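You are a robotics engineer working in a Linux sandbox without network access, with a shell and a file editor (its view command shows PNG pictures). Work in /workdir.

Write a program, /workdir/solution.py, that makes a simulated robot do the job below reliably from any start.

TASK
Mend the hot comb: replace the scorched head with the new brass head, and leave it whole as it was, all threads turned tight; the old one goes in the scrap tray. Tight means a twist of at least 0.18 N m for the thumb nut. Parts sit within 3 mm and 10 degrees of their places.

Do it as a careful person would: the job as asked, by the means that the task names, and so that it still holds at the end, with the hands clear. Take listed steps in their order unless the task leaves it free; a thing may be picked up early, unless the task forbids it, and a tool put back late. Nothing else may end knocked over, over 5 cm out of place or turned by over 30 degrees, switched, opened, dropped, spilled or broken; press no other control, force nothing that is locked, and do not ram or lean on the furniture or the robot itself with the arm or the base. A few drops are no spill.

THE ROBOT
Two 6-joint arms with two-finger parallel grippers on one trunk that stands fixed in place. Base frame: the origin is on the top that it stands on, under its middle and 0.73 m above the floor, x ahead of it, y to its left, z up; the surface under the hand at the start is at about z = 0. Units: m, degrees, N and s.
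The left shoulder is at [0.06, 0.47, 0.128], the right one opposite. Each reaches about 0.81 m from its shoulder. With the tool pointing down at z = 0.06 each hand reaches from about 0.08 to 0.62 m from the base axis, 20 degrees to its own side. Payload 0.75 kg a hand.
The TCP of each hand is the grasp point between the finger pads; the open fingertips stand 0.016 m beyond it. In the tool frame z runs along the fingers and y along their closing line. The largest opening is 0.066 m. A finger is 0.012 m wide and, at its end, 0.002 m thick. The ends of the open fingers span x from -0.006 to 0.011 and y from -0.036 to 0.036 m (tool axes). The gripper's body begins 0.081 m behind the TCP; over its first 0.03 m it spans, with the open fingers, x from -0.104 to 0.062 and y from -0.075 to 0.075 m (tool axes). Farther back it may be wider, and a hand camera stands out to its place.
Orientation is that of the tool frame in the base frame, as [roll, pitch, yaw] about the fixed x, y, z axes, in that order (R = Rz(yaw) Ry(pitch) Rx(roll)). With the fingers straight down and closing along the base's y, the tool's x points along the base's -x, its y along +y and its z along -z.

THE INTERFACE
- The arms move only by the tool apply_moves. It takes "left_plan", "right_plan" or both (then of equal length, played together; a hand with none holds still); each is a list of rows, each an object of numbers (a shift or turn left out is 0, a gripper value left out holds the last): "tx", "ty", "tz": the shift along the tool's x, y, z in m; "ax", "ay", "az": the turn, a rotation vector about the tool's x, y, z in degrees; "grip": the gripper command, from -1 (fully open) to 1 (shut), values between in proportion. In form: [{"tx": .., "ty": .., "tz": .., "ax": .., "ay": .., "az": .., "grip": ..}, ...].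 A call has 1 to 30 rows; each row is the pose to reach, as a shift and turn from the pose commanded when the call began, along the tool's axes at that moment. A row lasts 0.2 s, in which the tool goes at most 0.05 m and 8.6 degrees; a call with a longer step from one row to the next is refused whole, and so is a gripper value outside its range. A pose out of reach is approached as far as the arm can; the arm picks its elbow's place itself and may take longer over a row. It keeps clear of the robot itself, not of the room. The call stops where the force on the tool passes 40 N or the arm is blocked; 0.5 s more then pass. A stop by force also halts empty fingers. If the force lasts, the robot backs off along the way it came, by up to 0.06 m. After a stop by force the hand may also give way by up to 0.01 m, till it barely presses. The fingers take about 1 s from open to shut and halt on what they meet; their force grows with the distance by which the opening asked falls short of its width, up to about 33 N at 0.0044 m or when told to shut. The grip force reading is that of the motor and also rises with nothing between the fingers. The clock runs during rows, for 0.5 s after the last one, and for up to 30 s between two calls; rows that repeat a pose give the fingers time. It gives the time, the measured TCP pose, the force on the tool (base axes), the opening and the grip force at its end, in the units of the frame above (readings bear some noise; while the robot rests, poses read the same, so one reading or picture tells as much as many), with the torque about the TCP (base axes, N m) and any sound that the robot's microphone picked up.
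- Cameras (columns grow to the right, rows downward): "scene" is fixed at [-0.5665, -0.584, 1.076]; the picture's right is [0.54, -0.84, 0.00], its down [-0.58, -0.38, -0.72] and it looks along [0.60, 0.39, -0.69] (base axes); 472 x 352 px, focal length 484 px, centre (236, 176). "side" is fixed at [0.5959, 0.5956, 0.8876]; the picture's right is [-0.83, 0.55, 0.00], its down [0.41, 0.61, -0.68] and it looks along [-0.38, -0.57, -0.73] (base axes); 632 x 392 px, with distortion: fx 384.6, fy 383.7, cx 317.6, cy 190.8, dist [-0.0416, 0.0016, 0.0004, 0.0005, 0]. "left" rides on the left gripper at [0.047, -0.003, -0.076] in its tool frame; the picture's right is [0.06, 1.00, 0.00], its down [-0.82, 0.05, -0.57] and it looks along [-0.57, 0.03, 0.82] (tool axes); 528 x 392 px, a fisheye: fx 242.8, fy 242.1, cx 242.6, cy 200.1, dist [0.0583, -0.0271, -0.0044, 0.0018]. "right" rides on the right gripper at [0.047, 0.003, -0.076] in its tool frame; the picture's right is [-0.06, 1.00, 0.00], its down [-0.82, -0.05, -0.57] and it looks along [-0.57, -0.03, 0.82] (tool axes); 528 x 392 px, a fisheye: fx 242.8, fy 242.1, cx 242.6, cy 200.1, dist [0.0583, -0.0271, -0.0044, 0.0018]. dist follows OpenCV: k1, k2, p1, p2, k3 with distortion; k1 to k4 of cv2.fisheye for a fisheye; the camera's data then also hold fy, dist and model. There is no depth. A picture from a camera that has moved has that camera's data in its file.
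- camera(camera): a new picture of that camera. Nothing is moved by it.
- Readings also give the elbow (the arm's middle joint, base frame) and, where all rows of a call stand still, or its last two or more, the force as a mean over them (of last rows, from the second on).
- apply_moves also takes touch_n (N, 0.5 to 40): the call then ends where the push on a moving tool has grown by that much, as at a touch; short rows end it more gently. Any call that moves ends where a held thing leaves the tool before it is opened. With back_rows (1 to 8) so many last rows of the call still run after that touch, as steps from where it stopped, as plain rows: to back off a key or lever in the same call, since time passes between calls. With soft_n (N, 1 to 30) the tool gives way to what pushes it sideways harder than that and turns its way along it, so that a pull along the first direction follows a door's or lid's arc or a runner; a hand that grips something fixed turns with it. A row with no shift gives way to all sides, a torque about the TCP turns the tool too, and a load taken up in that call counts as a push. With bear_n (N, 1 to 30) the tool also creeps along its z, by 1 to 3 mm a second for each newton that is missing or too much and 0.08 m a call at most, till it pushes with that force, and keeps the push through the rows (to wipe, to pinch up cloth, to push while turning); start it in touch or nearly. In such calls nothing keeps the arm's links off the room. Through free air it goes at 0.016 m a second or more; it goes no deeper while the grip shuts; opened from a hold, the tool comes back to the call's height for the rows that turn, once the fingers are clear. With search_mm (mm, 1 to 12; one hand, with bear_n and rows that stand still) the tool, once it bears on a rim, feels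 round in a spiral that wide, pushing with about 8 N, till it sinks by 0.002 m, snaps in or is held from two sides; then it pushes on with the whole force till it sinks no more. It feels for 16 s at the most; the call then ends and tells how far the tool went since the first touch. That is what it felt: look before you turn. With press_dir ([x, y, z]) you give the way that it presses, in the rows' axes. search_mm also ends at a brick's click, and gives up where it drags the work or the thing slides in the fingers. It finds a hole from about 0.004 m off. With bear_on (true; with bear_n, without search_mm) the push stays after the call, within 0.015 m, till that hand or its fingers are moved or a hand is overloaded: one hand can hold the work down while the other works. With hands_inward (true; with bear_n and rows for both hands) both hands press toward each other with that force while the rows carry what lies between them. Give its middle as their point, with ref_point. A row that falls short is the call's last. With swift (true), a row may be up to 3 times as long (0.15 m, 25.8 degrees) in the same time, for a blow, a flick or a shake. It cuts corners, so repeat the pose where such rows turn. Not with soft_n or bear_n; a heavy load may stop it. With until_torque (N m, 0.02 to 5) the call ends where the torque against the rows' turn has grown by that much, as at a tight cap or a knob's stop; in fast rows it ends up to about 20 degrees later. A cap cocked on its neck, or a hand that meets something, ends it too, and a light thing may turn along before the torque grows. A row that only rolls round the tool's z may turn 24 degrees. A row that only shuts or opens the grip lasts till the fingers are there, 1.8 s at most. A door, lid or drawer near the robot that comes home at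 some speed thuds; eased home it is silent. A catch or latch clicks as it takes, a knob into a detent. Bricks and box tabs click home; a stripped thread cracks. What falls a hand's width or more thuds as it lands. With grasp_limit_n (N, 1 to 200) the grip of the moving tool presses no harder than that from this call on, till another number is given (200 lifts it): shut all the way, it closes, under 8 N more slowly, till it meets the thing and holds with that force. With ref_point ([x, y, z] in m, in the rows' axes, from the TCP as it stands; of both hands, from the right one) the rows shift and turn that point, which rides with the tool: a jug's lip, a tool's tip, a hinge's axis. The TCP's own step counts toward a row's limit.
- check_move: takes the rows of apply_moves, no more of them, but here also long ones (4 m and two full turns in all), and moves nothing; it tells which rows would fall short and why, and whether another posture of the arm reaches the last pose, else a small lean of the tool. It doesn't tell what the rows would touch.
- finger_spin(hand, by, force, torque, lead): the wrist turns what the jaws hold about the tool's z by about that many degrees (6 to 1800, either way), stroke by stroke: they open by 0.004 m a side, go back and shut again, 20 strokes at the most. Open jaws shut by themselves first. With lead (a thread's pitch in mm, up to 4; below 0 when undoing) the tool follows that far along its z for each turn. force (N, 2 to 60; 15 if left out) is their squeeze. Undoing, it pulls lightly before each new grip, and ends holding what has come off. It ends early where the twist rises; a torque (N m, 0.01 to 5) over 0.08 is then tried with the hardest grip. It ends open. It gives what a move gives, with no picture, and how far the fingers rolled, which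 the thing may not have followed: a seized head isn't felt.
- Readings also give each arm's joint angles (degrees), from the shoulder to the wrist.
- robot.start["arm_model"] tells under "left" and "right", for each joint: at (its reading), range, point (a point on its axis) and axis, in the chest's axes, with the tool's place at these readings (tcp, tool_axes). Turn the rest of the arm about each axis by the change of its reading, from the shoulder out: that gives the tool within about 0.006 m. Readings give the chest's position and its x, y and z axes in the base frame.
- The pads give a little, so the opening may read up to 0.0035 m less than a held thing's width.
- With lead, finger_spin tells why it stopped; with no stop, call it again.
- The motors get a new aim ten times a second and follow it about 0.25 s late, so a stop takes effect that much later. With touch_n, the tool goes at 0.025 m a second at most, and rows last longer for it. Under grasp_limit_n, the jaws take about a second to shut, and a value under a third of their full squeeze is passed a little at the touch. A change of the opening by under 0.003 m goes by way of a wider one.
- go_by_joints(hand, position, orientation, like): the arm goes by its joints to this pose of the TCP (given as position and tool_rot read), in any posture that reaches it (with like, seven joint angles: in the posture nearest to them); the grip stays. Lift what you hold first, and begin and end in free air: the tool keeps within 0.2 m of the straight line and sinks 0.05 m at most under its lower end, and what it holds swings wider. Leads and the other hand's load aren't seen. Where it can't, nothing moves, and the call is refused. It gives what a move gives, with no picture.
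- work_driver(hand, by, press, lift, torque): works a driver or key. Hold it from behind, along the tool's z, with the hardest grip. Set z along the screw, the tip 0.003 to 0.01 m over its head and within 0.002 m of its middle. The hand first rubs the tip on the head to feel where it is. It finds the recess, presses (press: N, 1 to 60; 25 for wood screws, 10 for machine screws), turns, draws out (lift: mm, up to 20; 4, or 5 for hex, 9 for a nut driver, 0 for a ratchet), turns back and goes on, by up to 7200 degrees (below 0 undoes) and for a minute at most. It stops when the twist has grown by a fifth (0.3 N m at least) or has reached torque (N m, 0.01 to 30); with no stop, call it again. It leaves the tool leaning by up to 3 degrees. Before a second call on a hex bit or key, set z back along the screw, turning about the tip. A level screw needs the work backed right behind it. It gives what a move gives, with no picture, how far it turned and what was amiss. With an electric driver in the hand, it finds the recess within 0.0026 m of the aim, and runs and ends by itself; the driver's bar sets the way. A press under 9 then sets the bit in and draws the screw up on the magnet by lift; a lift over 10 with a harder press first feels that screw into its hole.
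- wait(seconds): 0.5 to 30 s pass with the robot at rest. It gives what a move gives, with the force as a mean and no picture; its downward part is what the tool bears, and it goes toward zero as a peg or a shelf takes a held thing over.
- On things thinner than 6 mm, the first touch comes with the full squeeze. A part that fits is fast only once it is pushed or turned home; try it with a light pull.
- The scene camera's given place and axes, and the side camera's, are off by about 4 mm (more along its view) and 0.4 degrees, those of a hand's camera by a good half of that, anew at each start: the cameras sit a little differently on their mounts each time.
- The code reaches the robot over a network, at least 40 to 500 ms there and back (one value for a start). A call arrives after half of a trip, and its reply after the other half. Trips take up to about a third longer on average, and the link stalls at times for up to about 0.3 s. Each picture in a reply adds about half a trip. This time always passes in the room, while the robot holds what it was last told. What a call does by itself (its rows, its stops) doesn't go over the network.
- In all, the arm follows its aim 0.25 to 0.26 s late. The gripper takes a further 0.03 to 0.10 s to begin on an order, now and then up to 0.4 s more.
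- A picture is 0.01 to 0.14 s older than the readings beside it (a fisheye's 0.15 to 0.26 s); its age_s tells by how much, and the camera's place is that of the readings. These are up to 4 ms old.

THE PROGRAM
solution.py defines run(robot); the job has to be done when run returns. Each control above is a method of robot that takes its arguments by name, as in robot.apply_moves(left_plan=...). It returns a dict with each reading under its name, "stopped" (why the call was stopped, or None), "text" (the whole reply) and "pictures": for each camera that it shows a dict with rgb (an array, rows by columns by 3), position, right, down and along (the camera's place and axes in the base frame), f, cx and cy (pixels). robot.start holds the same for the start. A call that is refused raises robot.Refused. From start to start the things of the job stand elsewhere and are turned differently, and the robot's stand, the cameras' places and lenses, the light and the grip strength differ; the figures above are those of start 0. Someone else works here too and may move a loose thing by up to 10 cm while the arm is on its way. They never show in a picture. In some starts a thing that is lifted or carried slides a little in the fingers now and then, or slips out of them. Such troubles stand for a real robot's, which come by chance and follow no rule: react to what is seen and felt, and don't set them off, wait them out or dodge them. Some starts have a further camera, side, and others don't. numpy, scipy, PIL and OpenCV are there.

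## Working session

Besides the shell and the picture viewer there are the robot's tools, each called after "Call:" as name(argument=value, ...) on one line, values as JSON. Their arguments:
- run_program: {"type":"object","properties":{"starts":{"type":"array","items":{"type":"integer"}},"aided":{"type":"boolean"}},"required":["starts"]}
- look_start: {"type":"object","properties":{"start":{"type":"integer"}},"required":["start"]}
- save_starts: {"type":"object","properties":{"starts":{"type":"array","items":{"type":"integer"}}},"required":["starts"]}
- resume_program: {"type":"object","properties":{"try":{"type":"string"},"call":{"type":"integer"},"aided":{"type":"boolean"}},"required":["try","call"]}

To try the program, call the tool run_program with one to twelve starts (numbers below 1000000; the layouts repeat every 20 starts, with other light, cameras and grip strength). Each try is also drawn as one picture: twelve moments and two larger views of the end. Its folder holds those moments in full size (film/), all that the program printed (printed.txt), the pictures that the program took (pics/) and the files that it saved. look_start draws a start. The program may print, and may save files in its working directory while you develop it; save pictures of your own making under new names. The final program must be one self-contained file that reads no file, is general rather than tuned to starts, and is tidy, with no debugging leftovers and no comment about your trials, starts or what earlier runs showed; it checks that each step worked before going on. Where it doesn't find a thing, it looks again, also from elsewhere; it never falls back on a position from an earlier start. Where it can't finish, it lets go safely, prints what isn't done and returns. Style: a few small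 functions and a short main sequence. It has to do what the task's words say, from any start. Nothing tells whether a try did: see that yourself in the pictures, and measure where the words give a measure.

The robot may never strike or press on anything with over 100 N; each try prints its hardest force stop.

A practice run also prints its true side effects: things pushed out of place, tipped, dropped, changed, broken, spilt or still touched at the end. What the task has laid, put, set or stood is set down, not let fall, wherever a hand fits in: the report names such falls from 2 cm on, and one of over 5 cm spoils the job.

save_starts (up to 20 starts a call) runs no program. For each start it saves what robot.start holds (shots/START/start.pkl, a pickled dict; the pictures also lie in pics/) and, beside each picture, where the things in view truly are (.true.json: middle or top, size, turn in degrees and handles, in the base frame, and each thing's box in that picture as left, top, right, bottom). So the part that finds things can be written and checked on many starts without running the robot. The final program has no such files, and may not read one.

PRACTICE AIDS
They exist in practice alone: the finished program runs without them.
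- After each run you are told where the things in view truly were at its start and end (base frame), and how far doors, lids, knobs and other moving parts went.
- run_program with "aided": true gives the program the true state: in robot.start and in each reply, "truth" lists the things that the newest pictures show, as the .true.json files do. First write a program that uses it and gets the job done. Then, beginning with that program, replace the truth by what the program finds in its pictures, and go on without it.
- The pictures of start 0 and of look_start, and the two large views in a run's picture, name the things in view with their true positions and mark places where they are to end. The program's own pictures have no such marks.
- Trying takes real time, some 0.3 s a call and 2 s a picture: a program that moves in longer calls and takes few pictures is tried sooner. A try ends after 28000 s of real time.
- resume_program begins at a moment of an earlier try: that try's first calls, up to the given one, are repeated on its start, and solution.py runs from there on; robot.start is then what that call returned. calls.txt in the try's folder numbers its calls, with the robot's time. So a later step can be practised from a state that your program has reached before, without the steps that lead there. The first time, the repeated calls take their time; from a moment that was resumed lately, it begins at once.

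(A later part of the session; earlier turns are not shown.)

```bash
cd /workdir; cat dev/p6_job.py
```

```text
# ---------------------------------------------------------------- looking

def survey(bench):
    """Finds the comb, the new head and the tray, and what else stands on the table."""
    views = bench.scan()
    for hand in bench.hands:
        hand.calibrate([view for view in views if view.hand is hand])
    for thing in (bench.comb, bench.new_head, bench.tray):
        if not bench.find(thing, views):
            search(bench, thing)
    bench.map_table(views)


def search(bench, thing, point=None):
    """Looks for a thing round a point, then all over the table."""
    nearby = [] if point is None else [list(bench.circle(point * (1, 1, 0), 170, 0))]
    for views in chain(nearby, map(bench.scan, (0, 25, -25))):
        if bench.find(thing, views) and (not isinstance(thing, Part) or inspect(bench, thing)):
            return
    thing.guess = None
    raise Mishap(f'the {thing.name} is not in sight')


def inspect(bench, part):
    """Whether close pictures bear out a sighting. They also show which end of the nut has the hole."""
    views = list(bench.circle(apply(part.pose, part.middle), 45 + part.size, 25))
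    part.put(part.pose, 4, 15)
    if not any([bench.confirm(view, part) for view in views]) and not bench.find(part, views):
        return False
    if part is bench.nut:
        ends = [part.pose, part.pose @ shift(z=2 * part.middle[2]) @ turn('x', 180)]
        view, end = min(product(views, (0, 1)), key=lambda pair: unit((inv(ends[pair[1]]) @ pair[0].pose)[:3, 3])[2])
        face = best_fit(view, part.solids, inv(view.pose) @ ends[end], 3 * np.eye(6), view.blockers)[1]
        part.put(ends[end if view.holed(face) else 1 - end], 4, 5)
    return True


def watch(bench, hand, thing):
    """Whether a close look shows a thing where it is expected. If not, it is looked for."""
    view = hand.look_past_load() if hand.part else hand.look()
    if thing in bench.stack:
        return bench.confirm(view, bench.comb)
    thing.put(thing.pose, 4, 5)
    if bench.confirm(view, thing):
        return True
    search(bench, thing, thing.pose[:3, 3])
    return False


def locate(bench, part):
    """Finds a part again that is not known to be on the table: on the rod, or else wherever it has fallen."""
    if part.guess is None:
        for view in bench.circle(apply(bench.comb.pose, (0, 0, 200)), 110, 25):
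            bench.measure_on_rod(view, part)
            if part in bench.stack:
                return
        search(bench, part, part.last_held)


# ---------------------------------------------------------------- taking and leaving

def take(bench, part, goals):
    """Picks a part up on its way to one of the goals. Returns the hand, and the goal or else a spot to grasp it anew."""
    for _ in range(4):
        hand, grasp, goal = bench.plan(part, goals)
        bench.travel(hand, bench.place(part) @ grasp['tool'] @ shift(z=-HOVER))
        if watch(bench, hand, part):
            hand.open(grasp['width'] + 24)
            hand.follow([bench.place(part) @ grasp['tool'] @ shift(z=-32)], pace=15)
            if bench.confirm(hand.look(), part):
                grip(bench, hand, part, grasp)
                return hand, goal
            let_go(hand)
    raise Mishap(f'the {part.name} could not be made out')


def grip(bench, hand, part, grasp):
    """Closes on a part and lifts it clear."""
    place, tool, width = bench.place(part), grasp['tool'], grasp['width']
    hand.approach(place @ tool)
    if not near(hand.pose, place @ tool, 8, 8):
        raise Mishap(f'the hand could not get to the {part.name}')
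    if width == ACROSS:
        hand.press(3, rows=4)
    hand.shut()
    if not width - 5 < hand.width < width + 2:
        raise Mishap(f'the fingers missed the {part.name}')
    start, held = hand.pose, inv(hand.pose) @ place
    with suppress(Mishap):
        hand.follow([shift(z=20) @ start], pace=6)
    if part in bench.stack and hand.pose[2, 3] < start[2, 3] + 4:
        hand.follow([start], pace=6)
        raise Mishap(f'the {part.name} is still fast')
    bench.stack.pop(part, None)
    hand.part, hand.grasp, part.guess = part, grasp, None
    hand.held = hand.grasped = shift(y=-(held @ tool)[1, 3]) @ held
    hand.check_load()
    lift_clear(bench, hand, 20)
    hand.look_past_load()


def off_rod(bench, hand):
    """How far the load's bore is from the axis of the rod."""
    return norm((inv(bench.comb.pose) @ hand.pose @ hand.held)[:2, 3])


def lift_clear(bench, hand, gap):
    """Raises the load straight up, off the rod or the table."""
    rise = gap + (ROD_TIP if off_rod(bench, hand) < 40 else 10) - hand.lowest()
    if rise > 5:
        hand.follow(shift(z=np.linspace(0, rise, int(rise / 10) + 2)[1:]) @ hand.pose, pace=10)


def let_go(hand):
    hand.open(hand.width + 20)
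    hand.follow([hand.pose @ shift(z=-30), hand.pose @ shift(z=-HOVER)], pace=12)
    hand.open(OPENING)


def set_down(bench, hand, goal):
    part, floor = hand.part, apply(goal, hand.part.points)[:, 2].min()
    bench.travel(hand, shift(z=30) @ goal @ inv(hand.held))
    hand.look_past_load()
    hand.approach(shift(z=7) @ goal @ inv(hand.held))
    hand.lower()
    if hand.lowest() > floor + 10:
        bench.shun(apply(hand.pose @ hand.held, part.middle))
        raise Mishap(f'something lies under the {part.name}')
    part.put(hand.pose @ hand.held, 4, 5, floor)
    let_go(hand)
    bench.confirm(hand.look(), part)


def slide_on(bench, hand, goal):
    """Threads the held part onto the rod and down to the height of the goal."""
    part, alike = hand.part, min(hand.part.alike, key=lambda alike: norm(axes_of(bench.comb.pose @ alike) - axes_of(goal)))

    def tool(height):
        return bench.comb.pose @ shift(z=height) @ alike @ inv(hand.held)

    def height():
        bench.confirm(hand.look_past_load(), bench.comb)
        return (inv(bench.comb.pose) @ hand.pose @ hand.held @ inv(alike))[2, 3]

    bench.travel(hand, tool(ROD_TIP + 20))
    for side in (25, -25):
        height()
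        hand.follow([tool(ROD_TIP + 20) @ shift(y=side)], pace=15)
    for gap in (18, 8, 1.5):
        height()
        hand.approach(tool(ROD_TIP + gap))
    heights, stalls = [height()], 0
    while heights[-1] > part.uncaught:
        stalled = len(heights) > 1 and heights[-2] - heights[-1] < 4
        stalls += stalled
        if stalls > 3:
            raise Mishap(f'the {part.name} would not go down the rod')
        if stalled:
            hand.press(7, search_mm=4)
        else:
            hand.press(5 if heights[-1] > 215 else 8, rows=8)
        heights.append(height())
        if off_rod(bench, hand) > 5 or heights[-1] < part.seat - 4:
            raise Mishap(f'the {part.name} missed the rod')
    hand.press(5, rows=4)
    let_go(hand)
    bench.measure_on_rod(hand.look(), part)


def free_hands(bench):
    """Lowers what a hand still holds by touch, down the rod if it is well on it or else onto a free spot, and opens the hands."""
    for hand in bench.hands:
        if hand.part:
            hand.shut()
            if off_rod(bench, hand) > 5 or hand.lowest() > 212:
                lift_clear(bench, hand, 60)
                spots = bench.free_spots()[:, None, None] @ np.array(hand.part.stances)[:, None] @ hand.part.alike[:2]
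                bench.travel(hand, shift(z=60) @ bench.nearest_goal(hand, spots.reshape(-1, 4, 4)) @ inv(hand.held))
            hand.lower()
        if hand.width < OPENING - 5:
            let_go(hand)


# ---------------------------------------------------------------- the thumb nut

PITCH, STROKE = 1.0, 160
NUT_RAISED = (NUT_SEAT + NUT_LOOSE) / 2 + 0.5
TIGHT = 0.36  # N m at the wrist: twice what is asked, for the wrist's friction shows in it


def over_nut(bench, hand, lean):
    nut = shift(*apply(bench.comb.pose, (0, 0, 234.5)))
    return nut @ aim(hand.joints(nut @ aim(0, 0))[0], lean) @ shift(z=-8)


def straddle_nut(bench):
    """Brings open fingers round the nut, on its axis and as upright as a hand can reach it. Returns the hand and its lean."""
    obstacles, spins = bench.obstacles(bench.nut), turn('z', np.arange(-150, 151, 50))
    hand, lean = min(product(bench.hands, np.arange(0, 8, 0.5)),
                     key=lambda way: way[0].strain(over_nut(bench, *way) @ spins, obstacles, 40).mean() + way[1])
    bench.travel(hand, over_nut(bench, hand, lean + 20) @ shift(z=-HOVER))
    bench.confirm(hand.look(), bench.comb)
    hand.follow([over_nut(bench, hand, lean + 10) @ shift(z=-30), over_nut(bench, hand, lean + 3) @ shift(z=-8)], pace=15)
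    for degrees in (-90, 180, -90):
        hand.roll(degrees)
        bench.confirm(hand.look(), bench.comb)
    hand.approach(over_nut(bench, hand, lean))
    return hand, lean


def regrip_nut(bench, hand, lean, spin):
    hand.open(42)
    hand.roll(spin - hand.spin)
    miss = (over_nut(bench, hand, lean) - hand.pose)[:3, 3]
    if norm(miss) > 3:
        hand.approach(shift(*miss) @ hand.pose)
    hand.shut()
    if not 20 < hand.width < 28:
        raise Mishap('the fingers missed the thumb nut')


def leave_nut(bench, hand, lean):
    """Draws the hand back and measures how high the nut stands."""
    hand.open(OPENING)
    hand.roll(-hand.spin)
    hand.follow([over_nut(bench, hand, lean + 10) @ shift(z=-30), over_nut(bench, hand, lean + 25) @ shift(z=-50)], pace=15)
    bench.measure_on_rod(hand.look(), bench.nut)


def unscrew(bench):
    """Undoes the nut and leaves it on the stud. The last strokes bear down, so as not to lift it off."""
    turns = max(NUT_LOOSE - bench.stack[bench.nut], 0) / PITCH + 1.5
    hand, lean = straddle_nut(bench)
    for to_come in range(int(turns * 180 / STROKE), -1, -1):
        regrip_nut(bench, hand, lean, STROKE)
        hand.roll(-2 * STROKE, **({'bear_n': 2} if to_come < 2 else {}))
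    leave_nut(bench, hand, lean)
    if bench.stack.get(bench.nut, 0) < NUT_RAISED:
        raise Mishap('the thumb nut is not loose yet')


def wind_up(hand):
    """Turns on in small steps as far as the wrist can, while the twist grows. Returns whether it became ample."""
    for step in range(15):
        if hand.spin > STROKE + 5 or (step > 5 and hand.twist < 0.12):
            break
        hand.roll(4)
        if hand.twist > TIGHT:
            return True
    return False


def tighten(bench, nut):
    """Puts the nut on, bears down till its thread has caught, spins it home, and winds it up."""
    put_on(bench, nut)
    hand, lean = straddle_nut(bench)
    for stroke in range(12):
        regrip_nut(bench, hand, lean, -STROKE)
        tight = hand.roll(2 * STROKE, until_torque=0.1, **({} if stroke else {'bear_n': 2})) and wind_up(hand)
        if tight:
            break
    leave_nut(bench, hand, lean)
    if not tight or bench.stack.get(nut, ROD_TIP) > NUT_RAISED:
        raise Mishap('the thumb nut is not tight yet')


# ---------------------------------------------------------------- the job

PATIENCE = 1500  # s, after which a step that fails twice is given up


def carry(bench, part, goals):
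    """Picks a part up in a grasp that serves for one of the goals, standing it up elsewhere first if need be."""
    for _ in range(4):
        hand, goal = take(bench, part, goals)
        if any(np.array_equal(goal, wanted) for wanted in goals):
            return hand, goal
        set_down(bench, hand, goal)
    raise Mishap(f'the {part.name} could not be turned upright')


def lay_aside(bench, part):
    if part in bench.stack:
        if part is bench.nut:
            unscrew(bench)
        set_down(bench, *carry(bench, part, bench.free_spots()))


def scrap(bench, part):
    def places():
        return bench.tray.pose @ shift(z=TRAY_FLOOR) @ turn('z', np.arange(0, 360, 15)) @ shift(x=-part.middle[0])

    if bench.tray.guess is None:
        search(bench, bench.tray)
    hand, goal = carry(bench, part, places())
    for _ in range(3):
        bench.travel(hand, shift(z=90) @ goal @ inv(hand.held))
        there = watch(bench, hand, bench.tray)
        goal = bench.nearest_goal(hand, places())
        if there:
            return set_down(bench, hand, goal)
    raise Mishap('the scrap tray could not be made out')


def put_on(bench, part):
    if bench.stack.get(part, np.inf) > part.uncaught:
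        slide_on(bench, *carry(bench, part, bench.comb.pose @ shift(z=part.seat) @ part.alike))
    if bench.stack.get(part, np.inf) > part.uncaught:
        raise Mishap(f'the {part.name} is not on its seat')


def insist(bench, step, *parts):
    """Tries a step till it works, each time from free hands, and after a setback with a new look for its part."""
    for tries in range(8):
        try:
            free_hands(bench)
            for part in parts if tries else ():
                locate(bench, part)
            step(bench, *parts)
            return True
        except Mishap as mishap:
            print(f'Setback: {mishap}.')
        if tries and max(hand.reading['time'] for hand in bench.hands) > PATIENCE:
            break
    return False


def withdraw(bench):
    for hand in bench.hands:
        bench.route(hand, hand.corrected(hand.home))


def run(robot):
    bench = Bench(robot)
    steps = [('find the comb, the brass head and the tray', survey),
             ('take off the thumb nut', lay_aside, bench.nut),
             ('take off the heat guard', lay_aside, bench.guard),
             ('put the scorched head in the tray', scrap, bench.old_head),
             ('fit the brass head', put_on, bench.new_head),
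             ('fit the heat guard', put_on, bench.guard),
             ('fit and tighten the thumb nut', tighten, bench.nut)]
    while steps and insist(bench, *steps[0][1:]):
        steps.pop(0)
    insist(bench, withdraw)
    print('Not done: ' + '; '.join(step[0] for step in steps) if steps else 'The comb is mended.')
```

```bash
cd /workdir; ps aux | grep python | head; cat tmp/snap.py; cat tmp/o1.txt tmp/o2.txt; cat dev/p1_geo.py
```

```text
agent     7348  0.0  0.0   7696  3288 ?        S    02:25   0:00 timeout 900 python tmp/snap.py 024 145 330
agent     7349  0.0  0.0   7696  3256 ?        S    02:25   0:00 timeout 900 python tmp/snap.py 024 157 540
agent     7432  0.0  0.0   4320  2652 ?        S    02:26   0:00 grep python
# python tmp/snap.py TAG START : replays and pickles the bench at each route / find call
import sys,io,contextlib,pickle
tag,s=sys.argv[1:3]
sys.path.insert(0,f'/workdir/old/{tag}')
import sol,harness,numpy as np
from sol import *
T=[]; snaps={'route':[],'find':[]}
def dump(b,*a):
    keep=[(h.robot,h.reading) for h in b.hands]
    for h in b.hands: h.robot=None; h.reading={k:v for k,v in h.reading.items() if k!='pictures'}
    for x in a:
        for v in (x if isinstance(x,list) else []): v.slopes={}
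    blob=pickle.dumps((b,*a))
    for h,k in zip(b.hands,keep): h.robot,h.reading=k
    return blob
def wrap(name):
    f=getattr(Bench,name)
    def g(b,*a):
        if name=='route' or T[0].n>40: snaps[name].append((T[0].n,dump(b,*a),dict(T[0].truth)))
        return f(b,*a)
    setattr(Bench,name,g)
wrap('route'); wrap('find')
def main(t): T.append(t); sol.run(t)
with contextlib.redirect_stdout(io.StringIO()): harness.taped(main,None,f'/workdir/runs/{tag}_start{s}/tape.pkl',*map(int,sys.argv[3:]))
for k,v in snaps.items(): pickle.dump(v,open(f'/workdir/runs/{tag}_start{s}/{k}.pkl','wb'))
print(s,T[0].n,{k:len(v) for k,v in snaps.items()})
"""Replaces the scorched head of the hot comb with the brass one. Lengths are in mm, angles in degrees, poses are 4 x 4."""
from contextlib import suppress
from functools import cached_property
from itertools import chain, product

import cv2
import numpy as np
from scipy import ndimage
from scipy.linalg import block_diag
from scipy.spatial import ConvexHull, cKDTree
from scipy.spatial.transform import Rotation

# ---------------------------------------------------------------- geometry

inv = np.linalg.inv
norm = np.linalg.norm


def shift(x=0.0, y=0.0, z=0.0):
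    pose = np.zeros(np.broadcast(x, y, z).shape + (4, 4)) + np.eye(4)
    pose[..., 0, 3], pose[..., 1, 3], pose[..., 2, 3] = x, y, z
    return pose


def turn(axis, degrees):
    i, j = {'x': (1, 2), 'y': (2, 0), 'z': (0, 1)}[axis]
    pose = np.zeros(np.shape(degrees) + (4, 4)) + np.eye(4)
    pose[..., i, i] = pose[..., j, j] = np.cos(np.radians(degrees))
    pose[..., j, i] = np.sin(np.radians(degrees))
    pose[..., i, j] = -pose[..., j, i]
    return pose


def frame(position, rotation):
    pose = shift(*position)
    pose[:3, :3] = rotation
    return pose


def nudge(step):
    """The pose that a step (shift and rotation vector) leads to."""
    pose = shift(*step[..., :3].T)
    pose[..., :3, :3] = Rotation.from_rotvec(step[..., 3:], degrees=True).as_matrix()
    return pose


def step_of(pose):
    return np.r_[pose[:3, 3], Rotation.from_matrix(pose[:3, :3]).as_rotvec(degrees=True)]


def adjoint(pose):
    """Carries a small step in the axes of pose over to the outer axes."""
    axes = pose[:3, :3]
    return np.block([[axes, np.radians(np.cross(pose[:3, 3], axes.T).T)], [np.zeros((3, 3)), axes]])


def apply(pose, points):
    return np.asarray(points) @ np.swapaxes(pose[..., :3, :3], -1, -2) + (pose[:3, 3] if pose.ndim == 2 else pose[..., None, :3, 3])


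def unit(v):
    return v / np.maximum(norm(v, axis=-1, keepdims=True), 1e-12)


def bearing(y, x):
    return np.degrees(np.arctan2(y, x))


def angle(cosine):
    return np.degrees(np.arccos(np.clip(cosine, -1, 1)))


def axes_of(pose):
    return frame((0, 0, 0), pose[:3, :3])


def near(a, b, mm, degrees):
    step = step_of(inv(a) @ b)
    return norm(step[:3]) < mm and norm(step[3:]) < degrees


def aim(heading, lean):
    """Tool axes: fingers down, then leant so that they and the camera point toward heading."""
    return turn('z', heading) @ turn('y', 180 - np.asarray(lean))


class Solid:
    """A convex body, from its corner points."""

    def __init__(self, points):
        self.points = np.asarray(points, float)
        hull = ConvexHull(self.points)
        face, corner = np.nonzero(hull.neighbors > np.arange(len(hull.neighbors))[:, None])
        sides = hull.equations[np.c_[face, hull.neighbors[face, corner]]]
        bend = np.sum(sides[:, 0, :3] * sides[:, 1, :3], axis=1)
        keep = bend < 0.99999
        self.ends = np.c_[hull.simplices[face, (corner + 1) % 3], hull.simplices[face, (corner + 2) % 3]][keep]
        self.sides, self.sharp = sides[keep], bend[keep] < 0.5
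        self.planes = np.unique(hull.equations.round(5), axis=0)
        self.wire = np.vstack([np.linspace(a, b, int(norm(b - a) / 4) + 2) for a, b in self.points[self.ends]])

    def edges(self, eye):
        """End points of the outline and of the sharp edges that face the eye."""
        facing = self.sides @ np.r_[eye, 1] > 0
        return self.points[self.ends[(facing[:, 0] != facing[:, 1]) | (self.sharp & facing.all(axis=1))]]

    def holds(self, points):
        return (points @ self.planes[:, :3].T + self.planes[:, 3]).max(axis=1) < 0

    def hides(self, eye, points):
        """Whether the sight lines from the eye to the points pass through this body."""
        gap = self.planes @ np.r_[eye, 1] + 0.3
        rate = (points - eye) @ self.planes[:, :3].T
        at = -gap / np.where(np.abs(rate) < 1e-9, 1e-9, rate)
        return np.where(rate < 0, at, 0).max(axis=1) < np.where(rate >= 0, at, 1).min(axis=1)


def lathe(*profile):
    angles = np.radians(np.arange(0, 360, 10))
    return Solid([(r * np.cos(a), r * np.sin(a), z) for r, z in profile for a in angles])


def prism(half_outline, z0, z1):
    return Solid([(x, side * y, z) for x, y in half_outline for side in (1, -1) for z in (z0, z1)])


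def raised(solids, z):
    return [Solid(solid.points + (0, 0, z)) for solid in solids]
```

```bash
cd /workdir; cat dev/p2_fit.py dev/p3_things.py
```

```text
# ---------------------------------------------------------------- pictures

CORNER = np.array([-80.0, -520.0])
SEEN = 0.4  # the least share of a thing's outline that a picture has to confirm
DRAWS = np.random.default_rng(0).normal(size=(1500, 6))


def camera_pose(picture):
    axes = Rotation.from_matrix(np.c_[picture['right'], picture['down'], picture['along']]).as_matrix()
    return frame(1000 * np.asarray(picture['position']), axes)


def table_grid(cell):
    """Points of the table top round the work place, a cell apart."""
    return np.moveaxis(np.mgrid[CORNER[0]:680:cell, CORNER[1]:520:cell, 0:1], 0, -1)[:, :, 0].astype(np.float32)


def sample(image, pixels):
    return cv2.remap(image.astype(np.float32), pixels.astype(np.float32), None, cv2.INTER_LINEAR)


class View:
    """A picture of a hand's fisheye camera."""

    def __init__(self, hand, picture):
        self.hand, self.rgb = hand, np.ascontiguousarray(picture['rgb'], np.uint8)
        self.read = camera_pose(picture) @ inv(hand.given_mount)
        self.lens = np.array([[picture['f'], 0, picture['cx']], [0, picture.get('fy', picture['f']), picture['cy']], [0, 0, 1]], float)
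        self.dist = np.asarray(picture['dist'], float)
        self.image = cv2.GaussianBlur(np.sqrt(self.rgb.astype(np.float32) + 8), (0, 0), 0.6)
        self.glare, self.slopes = self.rgb.min(axis=2) > 235, {}
        self.width = hand.width
        self.load = [(hand.part.solids, hand.held)] if hand.part else []

    @property
    def pose(self):
        return self.hand.corrected(self.read) @ self.hand.mount

    @property
    def blockers(self):
        """The hand and what it holds, as (solids, pose in camera axes)."""
        tool = inv(self.hand.mount)
        return [(fingers(self.width) + knuckles(self.width), tool)] + [(solids, tool @ held) for solids, held in self.load]

    def pixels(self, points):
        """Where points (camera axes) appear."""
        r = np.maximum(norm(points[..., :2], axis=-1, keepdims=True), 1e-9)
        off = np.minimum(np.arctan2(r, points[..., 2:]), 1.4)
        return points[..., :2] / r * off * np.polyval(np.r_[self.dist[::-1], 1], off ** 2) * np.diag(self.lens)[:2] + self.lens[:2, 2]

    def within(self, pixels):
        inside = np.all((pixels > 3) & (pixels < np.array(self.rgb.shape[1::-1]) - 4), axis=-1)
        return inside & (norm(pixels - self.lens[:2, 2], axis=-1) < 1.08 * self.lens[0, 0])

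    def edginess(self, normals, pixels, blur):
        """How much (up to 1) the picture, rid of finer detail, looks like an edge across each normal near each pixel."""
        if blur not in self.slopes:
            down, right = np.gradient(np.sqrt(cv2.medianBlur(self.rgb, 2 * blur + 3).astype(np.float32) + 8), axis=(0, 1))
            squares = np.dstack([np.sum(a * b, axis=2) for a, b in ((right, right), (right, down), (down, down))])
            self.slopes[blur] = cv2.GaussianBlur(squares / (squares[..., :1] + squares[..., 2:] + 0.2), (0, 0), blur)
        weights = np.c_[normals[:, 0] ** 2, 2 * normals.prod(axis=1), normals[:, 1] ** 2]
        return np.sqrt(np.abs(np.sum(sample(self.slopes[blur], pixels) * weights, axis=-1)))

    def covered(self, bodies):
        """The pixels that bodies, as (solids, pose in camera axes), cover."""
        mask = np.zeros(self.rgb.shape[:2], np.uint8)
        for solids, pose in bodies:
            for solid in solids:
                cv2.fillConvexPoly(mask, cv2.convexHull(self.pixels(apply(pose, solid.wire)).round().astype(np.int32)), 1)
        return mask > 0

    def shown(self, blockers):
        lit = self.within(np.dstack(np.mgrid[:len(self.rgb), :self.rgb.shape[1]][::-1]))
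        return ndimage.binary_erosion(lit & ~self.covered(blockers), iterations=2)

    def coloured(self, thing, pose, blockers):
        """The share of a thing's silhouette at a pose (camera axes) that has its colour."""
        inside = self.covered([(thing.patch, pose)]) & self.shown(blockers)
        return np.sum(thing.colour(*self.colours) & inside) / max(inside.sum(), 20)

    def holed(self, face):
        """Whether the middle of a round face (camera axes) is clearly darker than the rest of it."""
        rings = apply(face @ turn('z', np.arange(0, 360, 15)), [(r, 0, 0) for r in (1, 2, 3, 7, 8, 9)])
        light = sample(self.image.mean(axis=2), self.pixels(rings))
        return np.percentile(light[:, :3], 5) < 0.85 * np.percentile(light[:, 3:], 25)

    @cached_property
    def colours(self):
        """Blueness, greenness and brightness of each pixel, against those of the table: the bluest thing at the work place."""
        red, green, blue = np.moveaxis(np.log(cv2.GaussianBlur(self.rgb.astype(np.float32), (0, 0), 0.7) + 12), -1, 0)
        tints = np.dstack([blue - red, green - (red + blue) / 2, (red + green + blue) / 3])
        near = table_grid(5)[15:-15, 15:-15]
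        samples = self.flatten(tints, near)[self.flatten(self.shown(self.blockers), near) > 0.99]
        bluest = samples[samples[:, 0] > np.percentile(samples[:, 0], 90) - 0.06] if len(samples) else np.zeros((1, 3))
        return np.moveaxis(tints - np.median(bluest, axis=0), -1, 0)

    def flatten(self, image, points):
        """What an image of this view holds at a grid of points (base frame); 0 outside the picture."""
        return sample(image, self.pixels(apply(inv(self.pose), points)))


def outline(view, solids, pose, blockers=(), spacing=2.0):
    """Points along the visible edges of solids at pose (camera axes), and the edges' normals in the picture."""
    eye = inv(pose)[:3, 3]
    edges = [solid.edges(eye) for solid in solids]
    owner = np.repeat(np.arange(len(solids)), [len(e) for e in edges])
    ends = np.vstack(edges)
    length = np.minimum(norm(np.diff(view.pixels(apply(pose, ends)), axis=1)[:, 0], axis=1), 400)
    run = np.cumsum(length)
    marks = np.arange(spacing / 2, run[-1], spacing)
    index = np.searchsorted(run, marks)
    along = ends[index, 1] - ends[index, 0]
    points = ends[index, 0] + along * ((run[index] - marks) / length[index])[:, None]
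    inward = points + 0.5 * unit(np.array([solid.points.mean(axis=0) for solid in solids])[owner[index]] - points)
    seen = apply(pose, points)
    pixels = view.pixels(seen)
    keep = view.within(pixels)
    for k, solid in enumerate(solids):
        keep &= ~solid.hides(eye, points) & ~(solid.holds(inward) & (owner[index] != k))
    for others, place in blockers:
        for solid in others:
            keep &= ~solid.hides(inv(place)[:3, 3], apply(inv(place), seen))
    tangent = unit(view.pixels(apply(pose, points + unit(along) * 0.1)) - pixels)
    return points[keep], tangent[keep][:, ::-1] * [1, -1]


def nearest_edges(view, pixels, normals, reach):
    """Offset along each normal to the likeliest edge within reach (px), how distinct it is, and which side is brighter."""
    steps = np.arange(-reach - 1.5, reach + 1.51, 0.5)
    line = pixels[:, None] + normals[:, None] * steps[:, None]
    across = normals[:, None, ::-1] * [1, -1]
    profile = sum(sample(view.image, line + k * across) for k in (-1, 0, 1)) / 3
    change = profile[:, 4:] - profile[:, :-4]
    slope = norm(change, axis=2)
    before, here, after = slope[:, :-2], slope[:, 1:-1], slope[:, 2:]
    steps = steps[3:-3]
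    peaks = here / (here + 1.5) * ((here >= before) & (here > after)) * np.exp(-(steps / reach) ** 2)
    best = np.arange(len(pixels)), peaks.argmax(axis=1)
    fine = 0.25 * (before[best] - after[best]) / np.minimum(before[best] - 2 * here[best] + after[best], -1e-6)
    distinct = np.clip((here[best] - 0.35) / 1.2, 0, 1) * (peaks[best] > 0)
    return steps[best[1]] + np.clip(fine, -0.25, 0.25), distinct, np.tanh(change[:, 1:-1][best].sum(axis=1) / 8)


def refine(view, solids, guess, root, blockers=(), start=None, reaches=(7, 5, 4, 3, 2.5, 2, 2)):
    """Fits guess @ nudge(root @ x) to the picture's edges, with x expected near 0, give or take 1.

    Returns the share of the outline that the picture confirms, the pose, x and its covariance."""
    x = np.zeros(7)
    if start is not None:
        x[:6] = np.linalg.solve(root, step_of(inv(guess) @ start))
    for reach in reaches:
        pose = guess @ nudge(root @ x[:6])
        points, normals = outline(view, solids, pose, blockers)
        if len(points) < 12:
            return 0.0, guess, np.zeros(6), np.eye(6)
        pixels = view.pixels(apply(pose, points))
        offset, distinct, brighter = nearest_edges(view, pixels, normals, reach)
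        moved = np.array([view.pixels(apply(guess @ nudge(root @ (x[:6] + d)), points)) for d in np.eye(6) * 1e-3])
        bloom = 0.3 * brighter
        jacobian = np.c_[np.sum((moved - pixels) * normals, axis=2).T / 1e-3, bloom]
        offset, step = offset - bloom * x[6], np.zeros(7)
        for scale in (reach / 2, reach / 3, reach / 4):
            weight = distinct / (1 + ((offset - jacobian @ step) / scale) ** 2) ** 2 / (2.5 * scale) ** 2
            cov = inv(jacobian.T * weight @ jacobian + np.eye(7))
            step = cov @ (jacobian.T * weight @ offset - x)
        x = x + step
    return np.mean(distinct * np.exp(-(offset - jacobian @ step) ** 2)), guess @ nudge(root @ x[:6]), x[:6], cov[:6, :6]


def likely_poses(view, solids, guess, root, blockers):
    """Draws poses round the guess, and then ever closer round those whose outlines lie best on the picture's edges."""
    points, normals = outline(view, solids, guess, blockers, spacing=6)
    best = [np.zeros(6)]
    for spread, blur, count in ((1.6, 4, 16), (0.5, 2, 12), (0.15, 1, 4)) if len(points) else ():
        xs = np.resize(best, DRAWS.shape) + spread * DRAWS
        pixels = view.pixels(apply(guess @ nudge(xs @ root.T), points))
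        scores = view.edginess(normals, pixels, blur).mean(axis=1) - 0.002 * np.sum(xs ** 2, axis=1)
        best = []
        while len(best) < count and scores.max() > -np.inf:
            best.append(xs[scores.argmax()])
            scores[norm(pixels - pixels[scores.argmax()], axis=2).mean(axis=1) < 2 + blur] = -np.inf
    return guess @ nudge(np.array(best) @ root.T)


def best_fit(view, solids, guess, root, blockers, starts=()):
    starts = [guess, *starts, *likely_poses(view, solids, guess, root, blockers)]
    return max((refine(view, solids, guess, root, blockers, start) for start in starts), key=merit)


def merit(fit):
    return fit[0] - 0.004 * fit[2] @ fit[2]


def recognise(view, thing, solids, blockers):
    """The likeliest sightings of a thing, as (merit, resting pose, fitted pose in camera axes)."""
    sightings = []
    for match, pose in spot(view, thing, blockers)[:6]:
        root = adjoint(inv(axes_of(pose))) @ np.diag([8, 8, 6, 2, 2, 10])
        score, fit, _, _ = refine(view, solids, inv(view.pose) @ pose, root, blockers)
        if score > 0.3 and match > 0.3:
            sightings.append((score * match, pose, fit))
    return sorted(sightings, key=lambda item: -item[0])[:3]


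def spot(view, thing, blockers):
    """Resting poses of a thing whose silhouette matches a patch of its colour, as (match, pose), the best first."""
    cell, eye = 2.0, view.pose[:3, 3]
    signed = np.where(thing.colour(*view.colours), 1, np.where(view.glare, 0, -1)) * view.shown(blockers)
    flat = view.flatten(signed, table_grid(cell))
    size = thing.size / cell
    patches = cv2.GaussianBlur(flat, (0, 0), size / 4) - 0.7 * cv2.GaussianBlur(flat, (0, 0), size)
    peaks = np.argwhere((patches == ndimage.maximum_filter(patches, int(size))) & (cv2.GaussianBlur(flat, (0, 0), size / 8) > 0.2))
    found = []
    for peak in sorted(peaks, key=lambda at: -patches[tuple(at)])[:4]:
        for stance, heading in product(thing.stances, range(0, 360, 15)):
            pose = turn('z', heading) @ stance
            middle = apply(pose, thing.middle)
            shrink = 1 - middle[2] / eye[2]
            pose = shift(*(eye[:2] + (CORNER + peak * cell - eye[:2]) * shrink - middle[:2])) @ pose
            sights = [apply(pose, solid.points) - eye for solid in thing.patch]
            shadows = [(eye[:2] + s[:, :2] * eye[2] / np.maximum(-s[:, 2:], eye[2] / 4) - CORNER) / cell for s in sights]
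            match, offset = match_silhouette(flat, shadows)
            found.append((match, shift(*(offset * cell * shrink)) @ pose))
    return sorted(found, key=lambda item: -item[0])


def match_silhouette(flat, shadows, rim=4, play=7):
    """How well (up to 1) the convex shadows cover a patch in flat and no more, and the shift in cells at which they do."""
    low = np.vstack(shadows).min(axis=0).astype(int) - rim - 1
    inside = np.zeros(np.vstack(shadows).max(axis=0).astype(int) + rim + 2 - low, np.uint8)
    for shadow in shadows:
        cv2.fillConvexPoly(inside, cv2.convexHull(((shadow - low)[:, ::-1] * 8).round().astype(np.int32)), 1, shift=3)
    around = cv2.dilate(inside, np.ones((2 * rim + 1, 2 * rim + 1))) - inside
    template = (inside / inside.sum() - around / around.sum()).astype(np.float32) / 2
    window = cv2.warpAffine(flat, np.c_[np.eye(2), play - low[::-1]], tuple(int(n) + 2 * play for n in inside.shape[::-1]))
    matches = cv2.matchTemplate(window, template, cv2.TM_CCORR)
    return matches.max(), np.array(np.unravel_index(matches.argmax(), matches.shape)) - play


# ---------------------------------------------------------------- the things

class Belief:
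    """A Kalman filter over the errors of the arms' readings and over the places of things."""

    def __init__(self):
        self.mean, self.cov = np.zeros(0), np.zeros((0, 0))

    def add(self, spread):
        self.mean = np.r_[self.mean, np.zeros(len(spread))]
        self.cov = block_diag(self.cov, np.diag(np.square(spread)))
        return slice(len(self.mean) - len(spread), len(self.mean))

    def learn(self, view, thing, solids, blockers, starts=()):
        """Takes in where a picture shows a thing. Returns the share of its outline that is there, or 0 if that is too small."""
        hand, pose = view.hand, thing.pose
        effect = np.zeros((6, len(self.mean)))
        effect[:, thing.slot] = adjoint(inv(axes_of(pose)))
        effect[:, hand.slot] = -adjoint(inv(pose) @ hand.corrected(view.read)) @ hand.error_terms(view.read)
        doubt = 0.2 * ((inv(pose) @ view.pose)[:3, 3] - thing.middle) / thing.size
        noise = np.diag(np.square([0.15, 0.15, 0.4, 0.1, 0.1, 0.2])) + block_diag(np.outer(doubt, doubt), np.zeros((3, 3)))
        root = np.linalg.cholesky(effect @ self.cov @ effect.T + noise)
        score, _, x, cov = best_fit(view, solids, inv(view.pose) @ pose, root, blockers, starts)
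        if score < SEEN or norm(x) > 7:
            return 0.0
        gain = self.cov @ effect.T @ inv(root).T
        self.mean = self.mean + gain @ x
        self.cov = self.cov - gain @ (np.eye(6) - cov) @ gain.T
        return score


class Thing:
    """Something to be found: its shape, its colour and the ways in which it can rest on the table."""
    alike = np.eye(4)[None]

    def __init__(self, belief, name, solids, colour, rests=(np.eye(4),), patch=None):
        self.belief, self.name, self.solids, self.colour = belief, name, solids, colour
        self.patch = patch or solids
        self.points = np.vstack([solid.points for solid in solids])
        points = np.vstack([solid.points for solid in self.patch])
        self.middle = (points.min(axis=0) + points.max(axis=0)) / 2
        self.size = np.sort(np.ptp(points, axis=0))[1:].mean()
        self.stances = [shift(z=-apply(rest, points)[:, 2].min()) @ rest for rest in rests]
        self.guess = self.slot = None

    def put(self, pose, mm, degrees, floor=0.0):
        """Starts a new estimate at a pose, laid flat in the nearest stance."""
        pose, stance = max(product(pose @ self.alike, self.stances), key=lambda pair: round(pair[0][2, :3] @ pair[1][2, :3], 3))
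        spin = pose[:2, :3] @ stance[:2, :3].T
        heading = bearing(spin[1, 0] - spin[0, 1], spin[0, 0] + spin[1, 1])
        self.guess = shift(pose[0, 3], pose[1, 3], floor) @ turn('z', heading) @ stance
        self.slot = self.belief.add([mm, mm, 0.3, 0.3, 0.3, degrees])

    @property
    def pose(self):
        return shift(*self.guess[:3, 3]) @ nudge(self.belief.mean[self.slot]) @ axes_of(self.guess)


GRASP = np.dtype([('tool', float, (4, 4)), ('width', float)])


class Part(Thing):
    """A part of the comb: the height of its seat and that below which nothing can catch it on its way there,
    its grasps as (tool pose, width), and the turns that leave it alike."""

    def __init__(self, belief, name, solids, colour, heights, grasps, alike, **options):
        super().__init__(belief, name, solids, colour, **options)
        self.seat, self.uncaught = heights
        self.alike, self.last_held, self.tried = np.array(alike), None, []
        self.grasps = np.array(grasps, GRASP)


def fingers(width):
    corners = np.array([(8.4, 0, 15.5), (-1.75, 0, 15.5), (8.4, 1, 15.5), (-1.75, 1, 15.5),
                        (-26.2, 6.8, -52), (19.2, 25.7, -40), (19.2, 5.6, -40), (-26.2, 28, -52)]) + (0, width / 2, 0)
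    return [Solid(corners * (1, side, 1)) for side in (1, -1)]


def knuckles(width):
    return [Solid(list(product((-35, 22), side * (width / 2 + np.array([4, 40])), (-38, -75)))) for side in (1, -1)]


# The comb's own axes: the origin is on its rod's axis, x runs along the teeth, z up.
FOOT = [lathe((46.2, 0), (46.2, 6), (26.3, 29.3)), prism([(-66.3, 12), (66.3, 12)], 0, 1)]
HANDLE = [lathe((15.3, 29.5), (16.7, 60), (16.4, 85), (14.2, 113.7)), lathe((20.9, 113.7), (20.9, 118.9)), lathe((8.3, 118.9), (8.3, 135))]
ROD = [prism([(3.7, 3.4), (-3.8, 5.1)], 135, 218), lathe((2.8, 218), (2.8, 228), (2.2, 231))]
HEAD = [lathe((9.25, 0), (9.25, 72)), prism([(6, 6.15), (36, 1.63)], 0, 72)]
GUARD = [Solid(np.vstack([lathe((13.43, 0), (13.43, 12)).points, prism([(34.5, 5.85), (37.3, 3.97), (38.5, 1.2)], 0, 12).points]))]
NUT = [lathe((13.0, 0), (13.0, 16)), lathe((12.0, 16), (12.0, 20))]
TRAY = [Solid(np.vstack([prism([(-70, 55), (70, 55)], 0, 1).points, prism([(-75, 60), (75, 60)], 24, 25).points]))]
ROD_TIP, NUT_SEAT, NUT_LOOSE, TRAY_FLOOR = 231.0, 219.0, 225.0, 4.0
END_FOR_END = shift(z=72) @ turn('x', 180)
ON_SIDE = turn('y', 12) @ turn('x', 90)
ACROSS = 44.8
PAD = np.array([3.3, 0, 11])
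FINGERTIP = np.array([(8.4, 0, 15.5), (-1.75, 0, 15.5)])


def head_grasps():
    """By the spine, or, for a head that lies on its side, across from the spine to the teeth, with the finger there a little lower."""
    spine = [(shift(z=z) @ aim(heading, lean) @ shift(*-PAD), 18.5)
             for z, heading, lean in product((22, 36, 50), (0, 180), range(-180, 180, 10))]
    across = []
    for flip, heading, lean in product((np.eye(4), END_FOR_END), (90, -90), (-40, -35, -30, -15, 0, 15, 35, 40, 45)):
        depth = 5.5 + apply(aim(heading, lean), FINGERTIP)[:, 2].min()
        across.append((flip @ inv(ON_SIDE) @ shift(13.2, -36, -depth) @ turn('y', 5) @ aim(heading, lean), ACROSS))
    return spine + across


def guard_grasps():
    return [(shift(z=8.5) @ aim(heading, lean) @ shift(*-PAD), 26.5) for heading, lean in product((0, 180), range(-30, 50, 10))]


def nut_grasps():
    return [(shift(z=10) @ aim(heading, lean) @ shift(*-PAD), 26.0) for heading, lean in product(range(0, 360, 30), range(-180, 180, 10))]


def tabletop(blue, green, light):
    return (np.abs(blue) < 0.09) & (np.abs(green) < 0.08) & (light > -0.6)


def white(blue, green, light):
    return (blue < -0.15) & (blue > -0.5) & (np.abs(green) < 0.1) & (light > -0.25)


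def grey(blue, green, light):
    return (blue < -0.06) & (blue > -0.5) & (np.abs(green) < 0.1)


def black(blue, green, light):
    return grey(blue, green, light) & (light < -0.4)


def brown(blue, green, light):
    return (blue < -0.15) & (green > -0.1) & (light < -0.6)


def brassy(blue, green, light):
    return (blue < -0.45) & (green > 0.15 * (-blue - 0.2))


def pink(blue, green, light):
    return green < -0.2
```

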